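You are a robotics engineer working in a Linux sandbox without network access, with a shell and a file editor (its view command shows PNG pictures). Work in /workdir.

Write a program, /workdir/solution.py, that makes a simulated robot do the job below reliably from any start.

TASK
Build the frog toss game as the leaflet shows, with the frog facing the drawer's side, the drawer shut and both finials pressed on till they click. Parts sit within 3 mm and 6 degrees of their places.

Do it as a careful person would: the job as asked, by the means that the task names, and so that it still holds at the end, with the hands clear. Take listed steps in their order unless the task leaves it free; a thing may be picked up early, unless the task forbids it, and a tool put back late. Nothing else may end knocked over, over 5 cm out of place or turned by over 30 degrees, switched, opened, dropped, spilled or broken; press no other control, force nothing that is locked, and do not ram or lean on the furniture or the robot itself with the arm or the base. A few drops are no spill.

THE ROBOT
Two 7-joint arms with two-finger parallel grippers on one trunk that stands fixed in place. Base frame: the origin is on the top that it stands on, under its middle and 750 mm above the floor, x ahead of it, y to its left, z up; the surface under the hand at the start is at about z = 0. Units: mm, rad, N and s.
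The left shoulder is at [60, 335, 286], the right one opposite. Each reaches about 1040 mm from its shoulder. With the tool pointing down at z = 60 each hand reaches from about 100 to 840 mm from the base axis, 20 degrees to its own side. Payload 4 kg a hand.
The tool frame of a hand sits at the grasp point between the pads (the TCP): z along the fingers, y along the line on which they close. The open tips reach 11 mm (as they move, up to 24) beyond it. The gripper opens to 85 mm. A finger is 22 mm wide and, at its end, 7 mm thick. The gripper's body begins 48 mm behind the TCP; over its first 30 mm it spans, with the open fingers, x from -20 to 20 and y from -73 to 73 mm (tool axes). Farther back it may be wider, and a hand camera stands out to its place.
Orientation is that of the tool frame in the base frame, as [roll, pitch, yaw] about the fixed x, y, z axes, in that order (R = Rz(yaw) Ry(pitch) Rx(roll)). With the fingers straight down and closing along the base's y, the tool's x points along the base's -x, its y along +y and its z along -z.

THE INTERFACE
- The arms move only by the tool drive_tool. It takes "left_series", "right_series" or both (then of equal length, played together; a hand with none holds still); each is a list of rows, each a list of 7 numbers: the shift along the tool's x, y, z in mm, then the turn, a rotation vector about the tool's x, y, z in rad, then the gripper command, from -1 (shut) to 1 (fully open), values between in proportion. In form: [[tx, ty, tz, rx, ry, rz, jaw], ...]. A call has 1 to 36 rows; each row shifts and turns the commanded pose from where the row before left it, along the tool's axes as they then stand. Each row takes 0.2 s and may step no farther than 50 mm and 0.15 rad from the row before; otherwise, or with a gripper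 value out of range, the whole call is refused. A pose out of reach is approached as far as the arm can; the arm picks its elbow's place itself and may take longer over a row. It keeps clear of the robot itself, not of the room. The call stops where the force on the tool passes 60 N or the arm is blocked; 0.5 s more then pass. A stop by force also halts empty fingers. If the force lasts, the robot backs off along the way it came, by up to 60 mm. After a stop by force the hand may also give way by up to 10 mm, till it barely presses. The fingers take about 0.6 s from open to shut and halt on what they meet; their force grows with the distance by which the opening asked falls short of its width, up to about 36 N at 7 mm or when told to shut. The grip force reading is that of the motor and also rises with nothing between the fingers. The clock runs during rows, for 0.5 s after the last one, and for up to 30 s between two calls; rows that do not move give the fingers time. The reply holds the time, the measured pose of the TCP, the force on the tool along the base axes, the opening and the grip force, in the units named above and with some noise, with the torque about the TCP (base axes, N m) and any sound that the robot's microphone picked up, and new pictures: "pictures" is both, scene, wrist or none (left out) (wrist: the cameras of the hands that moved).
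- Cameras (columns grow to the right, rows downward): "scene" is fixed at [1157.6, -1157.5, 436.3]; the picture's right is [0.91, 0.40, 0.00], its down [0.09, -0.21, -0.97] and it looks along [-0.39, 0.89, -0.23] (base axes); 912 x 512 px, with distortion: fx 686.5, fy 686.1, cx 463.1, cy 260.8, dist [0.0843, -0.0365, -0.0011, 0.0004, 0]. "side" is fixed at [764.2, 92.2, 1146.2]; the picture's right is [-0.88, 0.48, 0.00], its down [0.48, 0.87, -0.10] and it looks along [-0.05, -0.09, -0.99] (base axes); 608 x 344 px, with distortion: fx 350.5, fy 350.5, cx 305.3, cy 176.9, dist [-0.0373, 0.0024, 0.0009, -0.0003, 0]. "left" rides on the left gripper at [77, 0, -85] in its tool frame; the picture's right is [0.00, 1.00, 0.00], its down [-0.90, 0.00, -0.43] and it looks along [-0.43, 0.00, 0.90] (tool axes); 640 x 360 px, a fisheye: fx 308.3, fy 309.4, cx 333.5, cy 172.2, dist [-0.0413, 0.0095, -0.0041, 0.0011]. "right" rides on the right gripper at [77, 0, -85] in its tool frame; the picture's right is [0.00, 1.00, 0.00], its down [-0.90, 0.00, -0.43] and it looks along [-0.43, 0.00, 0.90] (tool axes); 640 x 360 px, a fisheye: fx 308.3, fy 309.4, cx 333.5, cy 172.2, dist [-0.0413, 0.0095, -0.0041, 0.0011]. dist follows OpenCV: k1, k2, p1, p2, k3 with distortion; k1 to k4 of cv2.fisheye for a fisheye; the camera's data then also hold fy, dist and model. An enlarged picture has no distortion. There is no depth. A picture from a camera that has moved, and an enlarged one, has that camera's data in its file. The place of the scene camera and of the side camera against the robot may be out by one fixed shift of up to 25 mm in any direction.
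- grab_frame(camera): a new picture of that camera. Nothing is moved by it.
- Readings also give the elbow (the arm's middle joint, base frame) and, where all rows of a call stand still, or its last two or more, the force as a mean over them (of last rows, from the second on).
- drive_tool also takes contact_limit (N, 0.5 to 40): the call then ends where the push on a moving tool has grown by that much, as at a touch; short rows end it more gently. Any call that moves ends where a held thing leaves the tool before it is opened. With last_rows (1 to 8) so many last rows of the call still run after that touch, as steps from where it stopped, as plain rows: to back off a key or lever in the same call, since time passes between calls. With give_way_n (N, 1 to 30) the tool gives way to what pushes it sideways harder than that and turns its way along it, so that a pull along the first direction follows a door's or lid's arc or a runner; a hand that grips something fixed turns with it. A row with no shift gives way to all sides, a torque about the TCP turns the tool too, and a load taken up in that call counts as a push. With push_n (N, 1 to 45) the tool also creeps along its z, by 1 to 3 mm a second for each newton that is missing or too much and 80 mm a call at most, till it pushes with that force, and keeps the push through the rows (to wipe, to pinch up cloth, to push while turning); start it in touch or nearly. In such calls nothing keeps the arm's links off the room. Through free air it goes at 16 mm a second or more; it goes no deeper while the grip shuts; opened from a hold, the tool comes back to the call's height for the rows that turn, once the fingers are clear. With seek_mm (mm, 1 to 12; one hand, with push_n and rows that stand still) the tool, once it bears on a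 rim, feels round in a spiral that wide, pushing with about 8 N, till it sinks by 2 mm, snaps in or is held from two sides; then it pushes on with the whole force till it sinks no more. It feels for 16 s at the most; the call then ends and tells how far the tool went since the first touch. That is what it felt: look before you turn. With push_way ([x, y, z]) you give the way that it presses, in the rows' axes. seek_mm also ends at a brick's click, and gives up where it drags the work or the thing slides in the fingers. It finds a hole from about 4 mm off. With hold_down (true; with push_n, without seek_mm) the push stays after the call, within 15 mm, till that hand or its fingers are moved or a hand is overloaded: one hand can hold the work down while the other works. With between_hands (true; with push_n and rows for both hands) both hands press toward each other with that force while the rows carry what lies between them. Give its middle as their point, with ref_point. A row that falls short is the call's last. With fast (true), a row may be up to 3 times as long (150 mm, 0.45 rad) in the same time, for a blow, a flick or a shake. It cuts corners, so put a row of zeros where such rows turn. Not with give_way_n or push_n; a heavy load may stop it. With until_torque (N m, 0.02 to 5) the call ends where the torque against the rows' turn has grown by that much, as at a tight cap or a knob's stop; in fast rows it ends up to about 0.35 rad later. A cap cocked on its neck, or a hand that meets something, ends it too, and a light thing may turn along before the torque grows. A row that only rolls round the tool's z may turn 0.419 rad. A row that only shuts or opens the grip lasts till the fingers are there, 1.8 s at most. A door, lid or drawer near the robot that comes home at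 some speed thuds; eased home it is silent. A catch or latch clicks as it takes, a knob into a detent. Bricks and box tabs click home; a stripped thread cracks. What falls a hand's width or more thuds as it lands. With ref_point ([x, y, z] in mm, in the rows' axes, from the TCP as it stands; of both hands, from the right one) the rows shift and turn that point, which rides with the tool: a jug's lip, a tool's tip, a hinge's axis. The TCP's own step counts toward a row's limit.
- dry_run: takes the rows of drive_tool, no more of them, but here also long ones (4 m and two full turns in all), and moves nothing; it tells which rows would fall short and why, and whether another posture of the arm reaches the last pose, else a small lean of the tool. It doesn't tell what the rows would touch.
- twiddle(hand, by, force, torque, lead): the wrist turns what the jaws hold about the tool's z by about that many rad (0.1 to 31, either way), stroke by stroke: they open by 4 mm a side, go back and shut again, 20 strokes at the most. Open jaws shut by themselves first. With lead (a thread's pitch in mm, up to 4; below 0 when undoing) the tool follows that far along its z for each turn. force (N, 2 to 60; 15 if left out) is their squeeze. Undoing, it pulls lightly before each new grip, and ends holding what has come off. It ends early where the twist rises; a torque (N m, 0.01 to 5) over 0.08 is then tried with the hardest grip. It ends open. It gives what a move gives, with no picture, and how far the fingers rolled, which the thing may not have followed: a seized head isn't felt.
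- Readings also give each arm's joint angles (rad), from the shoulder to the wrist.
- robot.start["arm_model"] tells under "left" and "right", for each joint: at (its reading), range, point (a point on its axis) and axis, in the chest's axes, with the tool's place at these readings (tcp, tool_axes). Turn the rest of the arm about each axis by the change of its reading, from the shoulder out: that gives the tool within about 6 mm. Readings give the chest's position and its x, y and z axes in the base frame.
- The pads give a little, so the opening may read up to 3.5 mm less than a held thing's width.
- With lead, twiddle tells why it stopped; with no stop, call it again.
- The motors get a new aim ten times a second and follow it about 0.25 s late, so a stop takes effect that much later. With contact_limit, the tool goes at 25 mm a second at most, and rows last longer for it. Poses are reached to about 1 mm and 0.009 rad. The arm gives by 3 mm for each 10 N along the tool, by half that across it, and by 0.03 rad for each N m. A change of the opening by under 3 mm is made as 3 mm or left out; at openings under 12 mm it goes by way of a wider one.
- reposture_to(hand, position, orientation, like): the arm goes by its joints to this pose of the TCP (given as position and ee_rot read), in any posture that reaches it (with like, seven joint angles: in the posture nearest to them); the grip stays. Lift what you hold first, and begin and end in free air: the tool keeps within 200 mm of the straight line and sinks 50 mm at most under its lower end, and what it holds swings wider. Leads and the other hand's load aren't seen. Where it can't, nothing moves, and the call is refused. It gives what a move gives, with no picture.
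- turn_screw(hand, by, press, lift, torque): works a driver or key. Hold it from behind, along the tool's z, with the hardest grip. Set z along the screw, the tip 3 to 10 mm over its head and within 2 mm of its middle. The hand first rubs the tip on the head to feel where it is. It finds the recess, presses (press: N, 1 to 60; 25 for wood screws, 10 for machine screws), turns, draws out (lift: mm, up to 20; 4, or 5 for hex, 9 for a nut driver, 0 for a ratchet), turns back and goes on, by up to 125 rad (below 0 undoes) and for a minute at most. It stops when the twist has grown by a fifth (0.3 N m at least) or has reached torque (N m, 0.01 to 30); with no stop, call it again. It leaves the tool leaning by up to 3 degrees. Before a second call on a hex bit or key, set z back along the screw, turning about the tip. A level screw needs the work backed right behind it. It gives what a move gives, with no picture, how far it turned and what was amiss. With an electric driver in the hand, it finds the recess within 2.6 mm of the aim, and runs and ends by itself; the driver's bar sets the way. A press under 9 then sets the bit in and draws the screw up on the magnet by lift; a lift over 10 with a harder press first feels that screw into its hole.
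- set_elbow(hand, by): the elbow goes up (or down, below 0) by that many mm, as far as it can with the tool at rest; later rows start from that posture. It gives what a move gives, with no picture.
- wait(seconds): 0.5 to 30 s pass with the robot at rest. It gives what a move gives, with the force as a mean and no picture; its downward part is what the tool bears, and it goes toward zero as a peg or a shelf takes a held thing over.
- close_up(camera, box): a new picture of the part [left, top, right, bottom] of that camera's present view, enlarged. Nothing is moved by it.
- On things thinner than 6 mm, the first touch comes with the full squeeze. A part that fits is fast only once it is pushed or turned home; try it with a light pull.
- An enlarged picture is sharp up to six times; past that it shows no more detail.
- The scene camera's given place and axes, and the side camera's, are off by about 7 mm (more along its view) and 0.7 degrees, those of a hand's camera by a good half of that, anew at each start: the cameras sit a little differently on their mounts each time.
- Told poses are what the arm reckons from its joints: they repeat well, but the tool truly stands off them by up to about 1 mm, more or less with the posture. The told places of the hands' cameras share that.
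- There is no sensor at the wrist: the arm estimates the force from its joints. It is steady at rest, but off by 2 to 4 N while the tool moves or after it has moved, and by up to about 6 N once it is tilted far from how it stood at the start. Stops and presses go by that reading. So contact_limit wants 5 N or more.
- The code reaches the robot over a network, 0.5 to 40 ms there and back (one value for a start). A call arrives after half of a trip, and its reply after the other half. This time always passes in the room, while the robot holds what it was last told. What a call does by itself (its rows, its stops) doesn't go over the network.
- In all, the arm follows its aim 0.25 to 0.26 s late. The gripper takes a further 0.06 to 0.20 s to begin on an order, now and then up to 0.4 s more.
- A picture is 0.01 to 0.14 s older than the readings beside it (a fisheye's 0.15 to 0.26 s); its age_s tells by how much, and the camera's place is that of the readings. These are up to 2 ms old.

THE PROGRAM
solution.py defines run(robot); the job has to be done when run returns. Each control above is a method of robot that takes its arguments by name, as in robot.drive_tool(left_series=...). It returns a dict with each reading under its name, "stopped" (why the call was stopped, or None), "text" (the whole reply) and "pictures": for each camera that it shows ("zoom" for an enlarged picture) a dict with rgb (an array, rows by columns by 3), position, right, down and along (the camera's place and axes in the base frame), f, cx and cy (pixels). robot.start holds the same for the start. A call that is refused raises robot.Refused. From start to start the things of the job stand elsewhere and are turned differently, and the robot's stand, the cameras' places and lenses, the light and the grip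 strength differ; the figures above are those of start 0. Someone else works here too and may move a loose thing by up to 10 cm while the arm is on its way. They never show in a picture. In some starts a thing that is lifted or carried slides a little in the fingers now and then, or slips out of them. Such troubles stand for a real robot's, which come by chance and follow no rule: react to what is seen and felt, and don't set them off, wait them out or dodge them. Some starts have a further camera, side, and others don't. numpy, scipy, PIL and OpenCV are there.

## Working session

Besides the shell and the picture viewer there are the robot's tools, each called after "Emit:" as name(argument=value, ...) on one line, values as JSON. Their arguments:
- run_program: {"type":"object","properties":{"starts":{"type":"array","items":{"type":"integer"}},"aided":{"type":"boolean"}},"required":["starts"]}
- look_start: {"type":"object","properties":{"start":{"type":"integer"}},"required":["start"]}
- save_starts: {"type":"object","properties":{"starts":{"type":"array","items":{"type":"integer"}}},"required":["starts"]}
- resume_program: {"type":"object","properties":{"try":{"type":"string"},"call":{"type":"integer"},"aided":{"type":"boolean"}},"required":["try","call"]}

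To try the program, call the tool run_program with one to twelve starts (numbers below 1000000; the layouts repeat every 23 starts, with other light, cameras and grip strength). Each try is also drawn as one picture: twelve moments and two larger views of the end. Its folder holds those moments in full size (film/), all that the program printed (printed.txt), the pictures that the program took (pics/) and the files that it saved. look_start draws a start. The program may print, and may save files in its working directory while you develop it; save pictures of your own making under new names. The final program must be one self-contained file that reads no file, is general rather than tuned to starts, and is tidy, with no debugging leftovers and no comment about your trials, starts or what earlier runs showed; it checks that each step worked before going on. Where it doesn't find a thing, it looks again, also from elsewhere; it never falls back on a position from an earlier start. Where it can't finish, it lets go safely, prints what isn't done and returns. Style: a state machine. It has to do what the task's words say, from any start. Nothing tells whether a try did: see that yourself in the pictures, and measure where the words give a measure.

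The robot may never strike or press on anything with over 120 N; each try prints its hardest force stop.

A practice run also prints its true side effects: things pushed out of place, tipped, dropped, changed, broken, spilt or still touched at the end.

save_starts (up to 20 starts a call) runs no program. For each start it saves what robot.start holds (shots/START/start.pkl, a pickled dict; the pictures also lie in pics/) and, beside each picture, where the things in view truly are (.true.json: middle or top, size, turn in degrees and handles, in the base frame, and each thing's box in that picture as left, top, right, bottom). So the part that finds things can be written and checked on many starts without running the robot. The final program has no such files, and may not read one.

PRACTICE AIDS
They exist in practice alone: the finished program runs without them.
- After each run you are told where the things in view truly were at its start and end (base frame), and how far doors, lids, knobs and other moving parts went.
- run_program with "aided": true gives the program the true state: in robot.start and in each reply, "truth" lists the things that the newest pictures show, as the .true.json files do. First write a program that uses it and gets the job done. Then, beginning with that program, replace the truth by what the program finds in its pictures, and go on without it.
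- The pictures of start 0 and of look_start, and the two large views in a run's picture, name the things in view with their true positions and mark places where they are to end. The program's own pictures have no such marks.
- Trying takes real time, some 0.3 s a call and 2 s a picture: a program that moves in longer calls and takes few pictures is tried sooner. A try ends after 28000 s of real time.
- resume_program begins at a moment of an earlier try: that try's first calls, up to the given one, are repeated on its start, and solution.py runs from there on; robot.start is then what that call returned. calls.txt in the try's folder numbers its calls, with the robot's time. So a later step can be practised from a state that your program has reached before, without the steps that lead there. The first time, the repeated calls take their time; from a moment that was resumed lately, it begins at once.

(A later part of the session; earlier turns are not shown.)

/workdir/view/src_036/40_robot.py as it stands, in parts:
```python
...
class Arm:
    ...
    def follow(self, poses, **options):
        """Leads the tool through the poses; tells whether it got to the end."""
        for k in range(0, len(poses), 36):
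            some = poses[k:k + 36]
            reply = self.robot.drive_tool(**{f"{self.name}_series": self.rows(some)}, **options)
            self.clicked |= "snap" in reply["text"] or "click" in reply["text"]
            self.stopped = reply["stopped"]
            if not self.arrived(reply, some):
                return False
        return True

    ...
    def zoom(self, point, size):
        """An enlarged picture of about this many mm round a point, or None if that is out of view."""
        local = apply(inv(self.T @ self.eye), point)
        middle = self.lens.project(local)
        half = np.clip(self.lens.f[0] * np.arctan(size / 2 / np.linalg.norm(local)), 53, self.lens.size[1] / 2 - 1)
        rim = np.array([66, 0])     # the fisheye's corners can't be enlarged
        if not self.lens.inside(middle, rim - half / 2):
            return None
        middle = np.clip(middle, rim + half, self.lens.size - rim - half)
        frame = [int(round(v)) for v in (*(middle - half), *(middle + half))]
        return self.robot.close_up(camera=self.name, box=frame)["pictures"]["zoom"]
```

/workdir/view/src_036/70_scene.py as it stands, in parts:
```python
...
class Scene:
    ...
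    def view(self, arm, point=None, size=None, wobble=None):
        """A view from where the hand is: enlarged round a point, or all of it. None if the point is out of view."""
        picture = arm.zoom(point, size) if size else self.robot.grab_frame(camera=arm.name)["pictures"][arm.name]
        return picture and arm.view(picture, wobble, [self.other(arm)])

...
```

Emit:
run_program(starts=[400,401,402,403,404,405,406,407,408,409,410,411])

```text
start 400: the program ran to its end; ended at 1102 s after 713 calls; force stops 0; side effects: none; picture: runs/036_start400/film.png
truly, at the start (base frame, mm): frog game cabinet middle [599.0, 51.0, 48.0], turned -13.0 degrees; short post middle [467.0, 207.0, 30.0], turned 115.0 degrees; short post middle [540.0, 357.0, 38.0], turned -156.0 degrees; tall post middle [633.0, 284.0, 77.0], turned 80.0 degrees; tall post middle [697.0, 273.0, 77.0], turned 80.0 degrees; back board middle [641.0, 480.0, 61.0], turned 170.0 degrees; front rail middle [634.0, 439.0, 23.0], turned 170.0 degrees; side fence middle [662.0, 391.0, 58.0], turned 170.0 degrees; side fence middle [655.0, 350.0, 58.0], turned 170.0 degrees; brass bridge middle [740.0, -351.0, 27.0], turned 127.0 degrees; brass bridge middle [705.0, -312.0, 21.0], turned 7.0 degrees; brass frog middle [757.0, -171.0, 30.0], turned 149.0 degrees; paddle wheel middle [614.0, -225.0, 30.0], turned 90.0 degrees; token drawer middle [504.0, -255.0, 30.0], turned 90.0 degrees; finial middle [581.0, -111.0, 15.0], turned 133.0 degrees; finial middle [615.0, -305.0, 20.0], turned 90.0 degrees
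truly, at the end (base frame, mm): frog game cabinet middle [500.0, 81.0, 48.0], turned 10.0 degrees; short post middle [400.0, -19.0, 83.0], turned 9.0 degrees; short post middle [628.0, 21.0, 83.0], turned 99.0 degrees; tall post middle [372.0, 141.0, 120.0], turned -80.0 degrees; tall post middle [601.0, 181.0, 120.0], turned -170.0 degrees; back board middle [486.0, 161.0, 121.0], turned 10.0 degrees; front rail middle [514.0, 1.0, 83.0], turned -170.0 degrees; side fence middle [615.0, 101.0, 118.0], turned 100.0 degrees; side fence middle [386.0, 60.0, 118.0], turned 100.0 degrees; brass bridge middle [444.0, 34.0, 82.0], turned -170.0 degrees; brass bridge middle [569.0, 56.0, 82.0], turned 10.0 degrees; brass frog middle [494.0, 113.0, 88.0], turned 10.0 degrees; paddle wheel middle [507.0, 42.0, 88.0], turned -170.0 degrees; token drawer middle [506.0, 46.0, 32.0], turned 10.0 degrees; finial middle [372.0, 141.0, 190.0], turned 125.0 degrees; finial middle [601.0, 181.0, 190.0], turned 111.0 degrees
side fence: the side fence didn't go in
The game is built.

start 401: the program ran to its end; ended at 866 s after 596 calls; force stops 0; side effects: none; picture: runs/036_start401/film.png
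truly, at the start (base frame, mm): frog game cabinet middle [460.0, -47.0, 48.0], turned -165.0 degrees; short post middle [420.0, 246.0, 38.0], turned 12.0 degrees; short post middle [468.0, 294.0, 38.0], turned -147.0 degrees; tall post middle [574.0, 177.0, 77.0], turned 93.0 degrees; tall post middle [639.0, 180.0, 77.0], turned 93.0 degrees; back board middle [539.0, 370.0, 61.0], turned -177.0 degrees; front rail middle [541.0, 328.0, 23.0], turned -177.0 degrees; side fence middle [579.0, 288.0, 58.0], turned -177.0 degrees; side fence middle [581.0, 246.0, 58.0], turned -177.0 degrees; brass bridge middle [641.0, -433.0, 31.0], turned 119.0 degrees; brass bridge middle [664.0, -319.0, 31.0], turned -121.0 degrees; brass frog middle [605.0, -240.0, 38.0], turned 96.0 degrees; paddle wheel middle [555.0, -326.0, 30.0], turned 86.0 degrees; token drawer middle [385.0, -391.0, 30.0], turned -13.0 degrees; finial middle [592.0, -451.0, 20.0], turned -17.0 degrees; finial middle [550.0, -405.0, 20.0], turned 86.0 degrees
truly, at the end (base frame, mm): frog game cabinet middle [429.0, -40.0, 48.0], turned 80.0 degrees; short post middle [490.0, -168.0, 83.0], turned 80.0 degrees; short post middle [529.0, 61.0, 83.0], turned 170.0 degrees; tall post middle [369.0, 88.0, 120.0], turned -100.0 degrees; tall post middle [330.0, -140.0, 120.0], turned -10.0 degrees; back board middle [350.0, -26.0, 121.0], turned 80.0 degrees; front rail middle [510.0, -54.0, 83.0], turned 80.0 degrees; side fence middle [410.0, -154.0, 118.0], turned 170.0 degrees; side fence middle [450.0, 75.0, 118.0], turned 170.0 degrees; brass bridge middle [476.0, 17.0, 82.0], turned -99.0 degrees; brass bridge middle [454.0, -109.0, 82.0], turned -100.0 degrees; brass frog middle [397.0, -35.0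, 88.0], turned 80.0 degrees; paddle wheel middle [469.0, -47.0, 88.0], turned -100.0 degrees; token drawer middle [465.0, -45.0, 32.0], turned 80.0 degrees; finial middle [369.0, 88.0, 190.0], turned -25.0 degrees; finial middle [330.0, -140.0, 190.0], turned 33.0 degrees
The game is built.

start 402: the program ran to its end; ended at 1029 s after 724 calls; force stops 0; side effects: none; picture: runs/036_start402/film.png
truly, at the start (base frame, mm): frog game cabinet middle [536.0, -17.0, 48.0], turned 86.0 degrees; short post middle [465.0, 320.0, 38.0], turned -90.0 degrees; short post middle [615.0, 172.0, 30.0], turned -37.0 degrees; tall post middle [640.0, 221.0, 77.0], turned 93.0 degrees; tall post middle [705.0, 224.0, 77.0], turned 93.0 degrees; back board middle [606.0, 415.0, 61.0], turned -177.0 degrees; front rail middle [608.0, 373.0, 23.0], turned -177.0 degrees; side fence middle [645.0, 332.0, 58.0], turned -177.0 degrees; side fence middle [647.0, 290.0, 58.0], turned -177.0 degrees; brass bridge middle [740.0, -376.0, 27.0], turned -121.0 degrees; brass bridge middle [745.0, -283.0, 27.0], turned -38.0 degrees; brass frog middle [743.0, -184.0, 29.0], turned 92.0 degrees; paddle wheel middle [614.0, -275.0, 30.0], turned 90.0 degrees; token drawer middle [504.0, -305.0, 30.0], turned 90.0 degrees; finial middle [594.0, -448.0, 12.0], turned -39.0 degrees; finial middle [673.0, -268.0, 20.0], turned 103.0 degrees
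truly, at the end (base frame, mm): frog game cabinet middle [490.0, 9.0, 48.0], turned 90.0 degrees; short post middle [571.0, 126.0, 83.0], turned 180.0 degrees; short post middle [571.0, -107.0, 83.0], turned 90.0 degrees; tall post middle [409.0, 126.0, 120.0], turned -90.0 degrees; tall post middle [409.0, -107.0, 120.0], turned 0.0 degrees; back board middle [409.0, 10.0, 121.0], turned 90.0 degrees; front rail middle [572.0, 10.0, 83.0], turned 90.0 degrees; side fence middle [491.0, -107.0, 118.0], turned 180.0 degrees; side fence middle [491.0, 126.0, 118.0], turned 180.0 degrees; brass bridge middle [526.0, 74.0, 82.0], turned -89.0 degrees; brass bridge middle [526.0, -55.0, 82.0], turned 90.0 degrees; brass frog middle [457.0, 9.0, 88.0], turned 90.0 degrees; paddle wheel middle [530.0, 10.0, 88.0], turned 90.0 degrees; token drawer middle [526.0, 9.0, 32.0], turned 90.0 degrees; finial middle [409.0, 126.0, 190.0], turned 11.0 degrees; finial middle [409.0, -107.0, 190.0], turned -133.0 degrees
short post: the short post didn't go in
short post: the left hand has no clear way
short post: the left arm was stopped on its way: stopped in row 8 (left hand): the held thing left the tool; the commanded pose is now the measured one
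short post: the short post slipped out of the fingers
The game is built.

start 403: the program ran to its end; ended at 1017 s after 694 calls; force stops 0; side effects: none; picture: runs/036_start403/film.png
truly, at the start (base frame, mm): frog game cabinet middle [422.0, 62.0, 48.0], turned 2.0 degrees; short post middle [397.0, 234.0, 19.0], turned -113.0 degrees; short post middle [592.0, 165.0, 30.0], turned -115.0 degrees; tall post middle [585.0, 210.0, 77.0], turned 90.0 degrees; tall post middle [650.0, 210.0, 77.0], turned 90.0 degrees; back board middle [560.0, 405.0, 61.0], turned 180.0 degrees; front rail middle [560.0, 363.0, 23.0], turned 180.0 degrees; side fence middle [595.0, 321.0, 58.0], turned 180.0 degrees; side fence middle [595.0, 279.0, 58.0], turned 180.0 degrees; brass bridge middle [529.0, -180.0, 31.0], turned -7.0 degrees; brass bridge middle [681.0, -343.0, 27.0], turned 130.0 degrees; brass frog middle [705.0, -212.0, 30.0], turned -123.0 degrees; paddle wheel middle [565.0, -279.0, 30.0], turned 88.0 degrees; token drawer middle [455.0, -305.0, 30.0], turned 88.0 degrees; finial middle [585.0, -453.0, 12.0], turned 4.0 degrees; finial middle [564.0, -359.0, 20.0], turned 88.0 degrees
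truly, at the end (base frame, mm): frog game cabinet middle [421.0, 21.0, 48.0], turned -10.0 degrees; short post middle [521.0, -79.0, 83.0], turned 81.0 degrees; short post middle [293.0, -39.0, 83.0], turned -10.0 degrees; tall post middle [550.0, 80.0, 120.0], turned 170.0 degrees; tall post middle [321.0, 120.0, 120.0], turned -100.0 degrees; back board middle [435.0, 101.0, 121.0], turned -10.0 degrees; front rail middle [406.0, -59.0, 83.0], turned 170.0 degrees; side fence middle [535.0, 1.0, 118.0], turned 80.0 degrees; side fence middle [307.0, 41.0, 118.0], turned 80.0 degrees; brass bridge middle [352.0, -4.0, 82.0], turned -10.0 degrees; brass bridge middle [478.0, -26.0, 82.0], turned 170.0 degrees; brass frog middle [427.0, 54.0, 88.0], turned -10.0 degrees; paddle wheel middle [414.0, -18.0, 88.0], turned -10.0 degrees; token drawer middle [416.0, -15.0, 32.0], turned -10.0 degrees; finial middle [550.0, 80.0, 190.0], turned 109.0 degrees; finial middle [321.0, 120.0, 190.0], turned 17.0 degrees
bridge: the bridge didn't go in
bridge: the bridge didn't go in
back board: the back board didn't go in
The game is built.

start 404: the program ran to its end; ended at 921 s after 655 calls; force stops 0; side effects: none; picture: runs/036_start404/film.png
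truly, at the start (base frame, mm): frog game cabinet middle [443.0, 41.0, 48.0], turned -169.0 degrees; short post middle [452.0, 321.0, 38.0], turned -44.0 degrees; short post middle [484.0, 272.0, 38.0], turned -89.0 degrees; tall post middle [575.0, 252.0, 77.0], turned 93.0 degrees; tall post middle [640.0, 255.0, 77.0], turned 93.0 degrees; back board middle [541.0, 446.0, 61.0], turned -177.0 degrees; front rail middle [543.0, 404.0, 23.0], turned -177.0 degrees; side fence middle [580.0, 364.0, 58.0], turned -177.0 degrees; side fence middle [582.0, 322.0, 58.0], turned -177.0 degrees; brass bridge middle [633.0, -365.0, 27.0], turned 134.0 degrees; brass bridge middle [644.0, -203.0, 31.0], turned 157.0 degrees; brass frog middle [691.0, -143.0, 29.0], turned 177.0 degrees; paddle wheel middle [564.0, -213.0, 30.0], turned 92.0 degrees; token drawer middle [455.0, -247.0, 30.0], turned 92.0 degrees; finial middle [605.0, -312.0, 20.0], turned -11.0 degrees; finial middle [590.0, -148.0, 20.0], turned -4.0 degrees
truly, at the end (base frame, mm): frog game cabinet middle [450.0, 39.0, 48.0], turned -10.0 degrees; short post middle [550.0, -61.0, 83.0], turned 81.0 degrees; short post middle [322.0, -20.0, 83.0], turned -10.0 degrees; tall post middle [350.0, 140.0, 120.0], turned -100.0 degrees; tall post middle [579.0, 99.0, 120.0], turned 170.0 degrees; back board middle [465.0, 119.0, 121.0], turned -10.0 degrees; front rail middle [436.0, -41.0, 83.0], turned 170.0 degrees; side fence middle [564.0, 19.0, 118.0], turned 79.0 degrees; side fence middle [336.0, 60.0, 118.0], turned 80.0 degrees; brass bridge middle [507.0, -8.0, 82.0], turned 169.0 degrees; brass bridge middle [380.0, 15.0, 82.0], turned 169.0 degrees; brass frog middle [455.0, 72.0, 88.0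], turned -10.0 degrees; paddle wheel middle [443.0, 0.0, 88.0], turned 170.0 degrees; token drawer middle [443.0, 4.0, 32.0], turned -10.0 degrees; finial middle [579.0, 99.0, 190.0], turned -36.0 degrees; finial middle [350.0, 140.0, 190.0], turned -60.0 degrees
The game is built.

start 405: the program ran to its end; ended at 862 s after 602 calls; force stops 0; side effects: none; picture: runs/036_start405/film.png
truly, at the start (base frame, mm): frog game cabinet middle [597.0, -8.0, 48.0], turned 79.0 degrees; short post middle [437.0, 343.0, 38.0], turned 174.0 degrees; short post middle [521.0, 299.0, 38.0], turned -148.0 degrees; tall post middle [590.0, 241.0, 77.0], turned 70.0 degrees; tall post middle [652.0, 219.0, 77.0], turned 70.0 degrees; back board middle [633.0, 433.0, 61.0], turned 160.0 degrees; front rail middle [619.0, 393.0, 23.0], turned 160.0 degrees; side fence middle [638.0, 342.0, 58.0], turned 160.0 degrees; side fence middle [623.0, 302.0, 58.0], turned 160.0 degrees; brass bridge middle [726.0, -444.0, 23.0], turned -121.0 degrees; brass bridge middle [627.0, -334.0, 31.0], turned 159.0 degrees; brass frog middle [714.0, -301.0, 37.0], turned -8.0 degrees; paddle wheel middle [605.0, -279.0, 30.0], turned 87.0 degrees; token drawer middle [494.0, -304.0, 30.0], turned 87.0 degrees; finial middle [625.0, -417.0, 20.0], turned 8.0 degrees; finial middle [714.0, -214.0, 20.0], turned -22.0 degrees
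truly, at the end (base frame, mm): frog game cabinet middle [480.0, 41.0, 48.0], turned 50.0 degrees; short post middle [617.0, 78.0, 83.0], turned 140.0 degrees; short post middle [469.0, -100.0, 83.0], turned 50.0 degrees; tall post middle [344.0, 4.0, 120.0], turned -39.0 degrees; tall post middle [492.0, 182.0, 120.0], turned -130.0 degrees; back board middle [418.0, 94.0, 121.0], turned 50.0 degrees; front rail middle [543.0, -11.0, 83.0], turned -130.0 degrees; side fence middle [554.0, 130.0, 118.0], turned 140.0 degrees; side fence middle [406.0, -48.0, 118.0], turned 140.0 degrees; brass bridge middle [549.0, 68.0, 82.0], turned -130.0 degrees; brass bridge middle [467.0, -31.0, 82.0], turned -130.0 degrees; brass frog middle [455.0, 62.0, 88.0], turned 51.0 degrees; paddle wheel middle [512.0, 17.0, 88.0], turned -130.0 degrees; token drawer middle [508.0, 19.0, 32.0], turned 50.0 degrees; finial middle [344.0, 4.0, 190.0], turned 149.0 degrees; finial middle [492.0, 182.0, 190.0], turned 20.0 degrees
drawer: the drawer isn't where it was
The game is built.

start 406: the program ran to its end; ended at 1040 s after 3392 calls; force stops 0; side effects: none; picture: runs/036_start406/film.png
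truly, at the start (base frame, mm): frog game cabinet middle [431.0, -54.0, 48.0], turned 15.0 degrees; short post middle [213.0, 125.0, 38.0], turned -135.0 degrees; short post middle [305.0, 171.0, 38.0], turned 88.0 degrees; tall post middle [373.0, 192.0, 77.0], turned 133.0 degrees; tall post middle [420.0, 236.0, 77.0], turned 133.0 degrees; back board middle [222.0, 318.0, 61.0], turned -137.0 degrees; front rail middle [250.0, 287.0, 23.0], turned -137.0 degrees; side fence middle [305.0, 280.0, 58.0], turned -137.0 degrees; side fence middle [333.0, 249.0, 58.0], turned -137.0 degrees; brass bridge middle [605.0, -132.0, 27.0], turned 76.0 degrees; brass bridge middle [795.0, -96.0, 27.0], turned 77.0 degrees; brass frog middle [718.0, -92.0, 40.0], turned 136.0 degrees; paddle wheel middle [706.0, -176.0, 30.0], turned 136.0 degrees; token drawer middle [640.0, -328.0, 30.0], turned 142.0 degrees; finial middle [847.0, -159.0, 20.0], turned 79.0 degrees; finial middle [763.0, -216.0, 20.0], turned -116.0 degrees
truly, at the end (base frame, mm): frog game cabinet middle [409.0, -91.0, 48.0], turned 140.0 degrees; short post middle [550.0, -103.0, 83.0], turned 141.0 degrees; short post middle [372.0, 46.0, 83.0], turned -130.0 degrees; tall post middle [446.0, -227.0, 120.0], turned 50.0 degrees; tall post middle [268.0, -78.0, 120.0], turned -40.0 degrees; back board middle [232.0, 327.0, 61.0], turned -137.0 degrees; front rail middle [250.0, 287.0, 23.0], turned -137.0 degrees; side fence middle [305.0, 280.0, 58.0], turned -137.0 degrees; side fence middle [333.0, 249.0, 58.0], turned -137.0 degrees; brass bridge middle [481.0, -104.0, 82.0], turned -40.0 degrees; brass bridge middle [383.0, -22.0, 82.0], turned -39.0 degrees; brass frog middle [387.0,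 -116.0, 88.0], turned 141.0 degrees; paddle wheel middle [435.0, -60.0, 88.0], turned 140.0 degrees; token drawer middle [432.0, -63.0, 32.0], turned 140.0 degrees; finial middle [846.0, -159.0, 20.0], turned 79.0 degrees; finial middle [763.0, -216.0, 20.0], turned -116.0 degrees
short post: the short post didn't come up: stopped in row 14 (left hand): the held thing left the tool; the commanded pose is now the measured one
short post: the short post slipped out of the fingers
back board: the back board didn't come up: stopped in row 11 (left hand): the held thing left the tool; the commanded pose is now the measured one
back board: the back board slipped out of the fingers
back board: the left hand has no clear way
back board: the left hand has no clear way
back board: the left hand has no clear way
back board: the left hand has no clear way
back board: the left hand has no clear way
back board: the left hand has no clear way
back board: the left hand has no clear way
back board: the left hand has no clear way
back board: the left hand has no clear way
back board: the left hand has no clear way
back board: the left hand has no clear way
back board: the left hand has no clear way
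back board: the left hand has no clear way
back board: the left hand has no clear way
Not done: back board, front rail, side fence, side fence, finial, finial

start 407: the program ran to its end; ended at 852 s after 599 calls; force stops 0; side effects: none; picture: runs/036_start407/film.png
truly, at the start (base frame, mm): frog game cabinet middle [429.0, -40.0, 48.0], turned 79.0 degrees; short post middle [386.0, 305.0, 38.0], turned -38.0 degrees; short post middle [479.0, 195.0, 40.0], turned 81.0 degrees; tall post middle [544.0, 186.0, 77.0], turned 81.0 degrees; tall post middle [608.0, 176.0, 77.0], turned 81.0 degrees; back board middle [549.0, 382.0, 61.0], turned 171.0 degrees; front rail middle [542.0, 341.0, 23.0], turned 171.0 degrees; side fence middle [570.0, 294.0, 58.0], turned 171.0 degrees; side fence middle [564.0, 252.0, 58.0], turned 171.0 degrees; brass bridge middle [655.0, -494.0, 27.0], turned 108.0 degrees; brass bridge middle [594.0, -402.0, 31.0], turned -91.0 degrees; brass frog middle [610.0, -227.0, 36.0], turned -137.0 degrees; paddle wheel middle [562.0, -321.0, 30.0], turned 90.0 degrees; token drawer middle [424.0, -364.0, 30.0], turned 90.0 degrees; finial middle [562.0, -456.0, 20.0], turned 90.0 degrees; finial middle [691.0, -325.0, 12.0], turned 114.0 degrees
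truly, at the end (base frame, mm): frog game cabinet middle [427.0, -39.0, 48.0], turned 79.0 degrees; short post middle [528.0, 60.0, 83.0], turned 170.0 degrees; short post middle [486.0, -169.0, 83.0], turned 79.0 degrees; tall post middle [327.0, -139.0, 120.0], turned -10.0 degrees; tall post middle [369.0, 90.0, 120.0], turned -100.0 degrees; back board middle [348.0, -25.0, 121.0], turned 79.0 degrees; front rail middle [507.0, -54.0, 83.0], turned 80.0 degrees; side fence middle [449.0, 74.0, 118.0], turned 169.0 degrees; side fence middle [407.0, -154.0, 118.0], turned 169.0 degrees; brass bridge middle [475.0, 17.0, 82.0], turned -101.0 degrees; brass bridge middle [451.0, -109.0, 82.0], turned 79.0 degrees; brass frog middle [395.0, -33.0, 88.0], turned 79.0 degrees; paddle wheel middle [467.0, -47.0, 88.0], turned -101.0 degrees; token drawer middle [462.0, -46.0, 32.0], turned 79.0 degrees; finial middle [327.0, -139.0, 190.0], turned -98.0 degrees; finial middle [369.0, 90.0, 190.0], turned -175.0 degrees
finial: the finial didn't come up: stopped in row 11 (right hand): the held thing left the tool; the commanded pose is now the measured one
finial: the finial slipped out of the fingers
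The game is built.

start 408: the program ran to its end; ended at 1007 s after 666 calls; force stops 0; side effects: none; picture: runs/036_start408/film.png
truly, at the start (base frame, mm): frog game cabinet middle [496.0, 56.0, 48.0], turned -163.0 degrees; short post middle [450.0, 369.0, 38.0], turned 65.0 degrees; short post middle [577.0, 271.0, 23.0], turned 140.0 degrees; tall post middle [593.0, 240.0, 77.0], turned 87.0 degrees; tall post middle [657.0, 236.0, 77.0], turned 87.0 degrees; back board middle [578.0, 436.0, 61.0], turned 177.0 degrees; front rail middle [576.0, 394.0, 23.0], turned 177.0 degrees; side fence middle [608.0, 350.0, 58.0], turned 177.0 degrees; side fence middle [606.0, 308.0, 58.0], turned 177.0 degrees; brass bridge middle [631.0, -392.0, 27.0], turned -147.0 degrees; brass bridge middle [627.0, -267.0, 34.0], turned 92.0 degrees; brass frog middle [704.0, -219.0, 30.0], turned -38.0 degrees; paddle wheel middle [561.0, -234.0, 30.0], turned 92.0 degrees; token drawer middle [452.0, -267.0, 30.0], turned 92.0 degrees; finial middle [576.0, -386.0, 20.0], turned -102.0 degrees; finial middle [661.0, -297.0, 20.0], turned 90.0 degrees
truly, at the end (base frame, mm): frog game cabinet middle [450.0, 21.0, 48.0], turned -10.0 degrees; short post middle [322.0, -40.0, 83.0], turned -10.0 degrees; short post middle [551.0, -79.0, 83.0], turned 81.0 degrees; tall post middle [350.0, 120.0, 120.0], turned -100.0 degrees; tall post middle [579.0, 81.0, 120.0], turned 170.0 degrees; back board middle [464.0, 101.0, 121.0], turned -10.0 degrees; front rail middle [437.0, -60.0, 83.0], turned 170.0 degrees; side fence middle [564.0, 1.0, 118.0], turned 80.0 degrees; side fence middle [336.0, 40.0, 118.0], turned 80.0 degrees; brass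 bridge middle [507.0, -26.0, 82.0], turned 170.0 degrees; brass bridge middle [381.0, -4.0, 82.0], turned -10.0 degrees; brass frog middle [456.0, 53.0, 88.0], turned -10.0 degrees; paddle wheel middle [445.0, -19.0, 88.0], turned -10.0 degrees; token drawer middle [445.0, -15.0, 32.0], turned -10.0 degrees; finial middle [579.0, 81.0, 190.0], turned -27.0 degrees; finial middle [350.0, 120.0, 190.0], turned 178.0 degrees
drawer: the fingers missed the cabinet
The game is built.

start 409: the program ran to its end; ended at 1247 s after 812 calls; force stops 0; side effects: none; picture: runs/036_start409/film.png
truly, at the start (base frame, mm): frog game cabinet middle [565.0, 12.0, 48.0], turned 8.0 degrees; short post middle [464.0, 296.0, 38.0], turned -142.0 degrees; short post middle [671.0, 164.0, 30.0], turned -96.0 degrees; tall post middle [630.0, 207.0, 77.0], turned 94.0 degrees; tall post middle [695.0, 211.0, 77.0], turned 94.0 degrees; back board middle [592.0, 399.0, 61.0], turned -176.0 degrees; front rail middle [595.0, 357.0, 23.0], turned -176.0 degrees; side fence middle [632.0, 318.0, 58.0], turned -176.0 degrees; side fence middle [635.0, 276.0, 58.0], turned -176.0 degrees; brass bridge middle [681.0, -399.0, 14.0], turned 77.0 degrees; brass bridge middle [713.0, -259.0, 10.0], turned -36.0 degrees; brass frog middle [604.0, -219.0, 38.0], turned 77.0 degrees; paddle wheel middle [578.0, -312.0, 30.0], turned 96.0 degrees; token drawer middle [472.0, -354.0, 30.0], turned 96.0 degrees; finial middle [638.0, -447.0, 20.0], turned 173.0 degrees; finial middle [689.0, -319.0, 20.0], turned -151.0 degrees
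truly, at the end (base frame, mm): frog game cabinet middle [451.0, 33.0, 48.0], turned 0.0 degrees; short post middle [335.0, -49.0, 83.0], turned 1.0 degrees; short post middle [568.0, -49.0, 83.0], turned 90.0 degrees; tall post middle [335.0, 113.0, 120.0], turned -89.0 degrees; tall post middle [567.0, 114.0, 120.0], turned 180.0 degrees; back board middle [452.0, 114.0, 121.0], turned 0.0 degrees; front rail middle [452.0, -49.0, 83.0], turned -180.0 degrees; side fence middle [335.0, 32.0, 118.0], turned 90.0 degrees; side fence middle [567.0, 32.0, 118.0], turned 90.0 degrees; brass bridge middle [516.0, -3.0, 82.0], turned 0.0 degrees; brass bridge middle [388.0, -4.0, 82.0], turned 0.0 degrees; brass frog middle [451.0, 66.0, 88.0], turned 1.0 degrees; paddle wheel middle [452.0, -8.0, 88.0], turned -180.0 degrees; token drawer middle [451.0, -3.0, 32.0], turned 0.0 degrees; finial middle [335.0, 113.0, 190.0], turned -152.0 degrees; finial middle [567.0, 114.0, 190.0], turned 165.0 degrees
short post: the short post didn't come up: stopped in row 11 (left hand): the held thing left the tool; the commanded pose is now the measured one
short post: the short post slipped out of the fingers
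back board: the back board didn't come up: stopped in row 11 (left hand): the held thing left the tool; the commanded pose is now the measured one
back board: the back board slipped out of the fingers
The game is built.

start 410: the program ran to its end; ended at 1001 s after 682 calls; force stops 0; side effects: none; picture: runs/036_start410/film.png
truly, at the start (base frame, mm): frog game cabinet middle [579.0, 13.0, 48.0], turned -96.0 degrees; short post middle [445.0, 321.0, 38.0], turned 3.0 degrees; short post middle [538.0, 222.0, 40.0], turned 88.0 degrees; tall post middle [603.0, 220.0, 77.0], turned 88.0 degrees; tall post middle [668.0, 217.0, 77.0], turned 88.0 degrees; back board middle [585.0, 415.0, 61.0], turned 178.0 degrees; front rail middle [584.0, 373.0, 23.0], turned 178.0 degrees; side fence middle [617.0, 330.0, 58.0], turned 178.0 degrees; side fence middle [615.0, 288.0, 58.0], turned 178.0 degrees; brass bridge middle [646.0, -420.0, 27.0], turned -87.0 degrees; brass bridge middle [720.0, -352.0, 27.0], turned -2.0 degrees; brass frog middle [761.0, -244.0, 17.0], turned -89.0 degrees; paddle wheel middle [588.0, -275.0, 30.0], turned 92.0 degrees; token drawer middle [479.0, -308.0, 30.0], turned 92.0 degrees; finial middle [566.0, -456.0, 11.0], turned -176.0 degrees; finial middle [591.0, -354.0, 20.0], turned 92.0 degrees
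truly, at the end (base frame, mm): frog game cabinet middle [470.0, 31.0, 48.0], turned -10.0 degrees; short post middle [570.0, -69.0, 83.0], turned 80.0 degrees; short post middle [342.0, -29.0, 83.0], turned -10.0 degrees; tall post middle [599.0, 90.0, 120.0], turned 170.0 degrees; tall post middle [371.0, 131.0, 120.0], turned -100.0 degrees; back board middle [485.0, 111.0, 121.0], turned -10.0 degrees; front rail middle [456.0, -49.0, 83.0], turned 170.0 degrees; side fence middle [585.0, 11.0, 118.0], turned 80.0 degrees; side fence middle [356.0, 51.0, 118.0], turned 80.0 degrees; brass bridge middle [528.0, -16.0, 82.0], turned -10.0 degrees; brass bridge middle [401.0, 6.0, 82.0], turned -11.0 degrees; brass frog middle [477.0, 63.0, 88.0], turned -10.0 degrees; paddle wheel middle [464.0, -9.0, 88.0], turned -10.0 degrees; token drawer middle [465.0, -4.0, 32.0], turned -10.0 degrees; finial middle [599.0, 90.0, 190.0], turned 34.0 degrees; finial middle [371.0, 131.0, 190.0], turned 90.0 degrees
The game is built.

start 411: the program ran to its end; ended at 1397 s after 915 calls; force stops 0; side effects: none; picture: runs/036_start411/film.png
truly, at the start (base frame, mm): frog game cabinet middle [485.0, 51.0, 48.0], turned 167.0 degrees; short post middle [461.0, 231.0, 38.0], turned -157.0 degrees; short post middle [573.0, 172.0, 11.0], turned -151.0 degrees; tall post middle [638.0, 258.0, 77.0], turned 91.0 degrees; tall post middle [703.0, 258.0, 77.0], turned 91.0 degrees; back board middle [612.0, 453.0, 61.0], turned -179.0 degrees; front rail middle [612.0, 411.0, 23.0], turned -179.0 degrees; side fence middle [647.0, 369.0, 58.0], turned -179.0 degrees; side fence middle [648.0, 327.0, 58.0], turned -179.0 degrees; brass bridge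 middle [715.0, -343.0, 27.0], turned -10.0 degrees; brass bridge middle [638.0, -303.0, 31.0], turned -156.0 degrees; brass frog middle [662.0, -103.0, 27.0], turned 176.0 degrees; paddle wheel middle [614.0, -231.0, 30.0], turned 88.0 degrees; token drawer middle [485.0, -309.0, 30.0], turned 87.0 degrees; finial middle [610.0, -366.0, 20.0], turned 88.0 degrees; finial middle [470.0, -166.0, 20.0], turned -178.0 degrees
truly, at the end (base frame, mm): frog game cabinet middle [471.0, 20.0, 48.0], turned 1.0 degrees; short post middle [588.0, -60.0, 83.0], turned 90.0 degrees; short post middle [356.0, -62.0, 83.0], turned 1.0 degrees; tall post middle [355.0, 100.0, 120.0], turned -89.0 degrees; tall post middle [587.0, 103.0, 120.0], turned -179.0 degrees; back board middle [471.0, 102.0, 121.0], turned 1.0 degrees; front rail middle [472.0, -61.0, 83.0], turned -179.0 degrees; side fence middle [587.0, 22.0, 118.0], turned 91.0 degrees; side fence middle [355.0, 19.0, 118.0], turned 91.0 degrees; brass bridge middle [536.0, -15.0, 82.0], turned -180.0 degrees; brass bridge middle [408.0, -16.0, 82.0], turned -180.0 degrees; brass frog middle [471.0, 53.0, 88.0], turned 0.0 degrees; paddle wheel middle [473.0, -19.0, 88.0], turned 1.0 degrees; token drawer middle [472.0, -15.0, 32.0], turned 1.0 degrees; finial middle [355.0, 100.0, 190.0], turned 36.0 degrees; finial middle [587.0, 103.0, 190.0], turned -1.0 degrees
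bridge: the right arm was stopped on its way: stopped in row 10 (right hand): the held thing left the tool; the commanded pose is now the measured one
bridge: the bridge slipped out of the fingers
short post: the left arm was stopped on its way: stopped in row 11 (left hand): the held thing left the tool; the commanded pose is now the measured one
short post: the short post slipped out of the fingers
back board: the left arm was stopped on its way: stopped in row 4 (left hand): the held thing left the tool; the commanded pose is now the measured one
back board: the back board slipped out of the fingers
side fence: the side fence didn't go in
finial: the right arm was stopped on its way: stopped in row 8 (right hand): the held thing left the tool; the commanded pose is now the measured one
finial: the finial slipped out of the fingers
The game is built.
```

```bash
cd /workdir; ls runs/036_start406 runs/036_start406/film; ls runs/036_start406/pics | wc -l; awk '{print $1,$2,$4}' runs/036_start406/calls.txt | awk 'NR>380 && NR<700' | awk '{k=$3; if(k==p){n++} else {if(p!="")printf "%s(%s):%sx%d ", s,t,p,n; p=k;n=1;s=$1;t=$2}} END{print s,p,n}' | sed 's/drive_tool/D/g; s/dry_run/dry/g; s/close_up/C/g; s/grab_frame/G/g'
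```

```text
runs/036_start406:
calls.txt
film
film.png
pics
printed.txt
solution.py

runs/036_start406/film:
00_0s.png
01_42s.png
02_85s.png
03_125s.png
04_191s.png
05_266s.png
06_332s.png
07_465s.png
08_643s.png
09_795s.png
10_928s.png
11_1040s.png
342
381(537.1):Gx1 382(537.2):dryx1 383(539.5):Dx1 384(539.5):Gx1 385(539.5):dryx1 386(542.3):Dx1 387(542.3):Gx1 388(542.3):dryx1 389(544.6):Dx1 390(544.7):Gx1 391(545.3):dryx1 392(546.8):Dx1 393(546.8):Cx1 394(546.9):dryx1 395(550.2):Dx1 396(550.2):Cx1 397(550.3):dryx1 398(552.2):Dx1 399(552.2):Cx1 400(558.8):dryx1 401(565.9):Dx1 402(565.9):Cx1 403(566.8):Dx5 408(579.0):dryx1 409(582.5):Dx5 414(591.1):dryx1 415(594.1):Dx1 416(594.1):dryx1 417(597.2):Dx1 418(597.2):Cx1 419(597.3):dryx1 420(600.0):Dx1 421(600.0):Cx1 422(600.0):dryx1 423(602.4):Dx1 424(602.4):Cx1 425(602.8):dryx1 426(604.7):Dx1 427(604.7):Cx1 428(605.6):Dx5 433(614.1):dryx1 434(617.3):Dx1 435(617.4):dryx1 436(620.2):Dx1 437(620.2):Cx2 439(623.6):Dx1 440(623.6):Cx2 442(625.0):Dx3 445(628.4):Cx2 447(630.3):Dx3 450(633.5):Cx2 452(636.4):dryx1 453(639.2):Dx1 454(639.2):Cx1 455(640.1):Dx8 463(655.8):dryx1 464(657.3):Dx1 465(657.4):Cx1 466(657.4):dryx1 467(660.1):Dx1 468(660.1):Cx1 469(660.2):dryx1 470(662.7):Dx1 471(662.7):Cx1 472(663.2):dryx1 473(665.3):Dx1 474(665.4):Gx1 475(665.4):dryx1 476(670.4):Dx1 477(670.4):Gx1 478(671.0):dryx1 479(678.9):Dx2 481(683.6):Gx1 482(684.0):dryx1 483(691.9):Dx2 485(699.2):Gx1 486(699.2):dryx1 487(702.2):Dx1 488(702.2):Gx1 489(702.9):dryx1 490(704.7):Dx1 491(704.7):Cx1 492(704.7):dryx1 493(708.3):Dx1 494(708.3):Cx1 495(708.9):dryx1 496(713.0):Dx1 497(713.0):Cx1 498(714.6):dryx15 513(719.3):Dx1 514(719.3):Cx1 515(719.8):dryx1 516(723.7):Dx1 517(723.8):Cx1 518(729.1):dryx35 553(732.1):Dx1 554(732.1):Cx1 555 dry 145
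```

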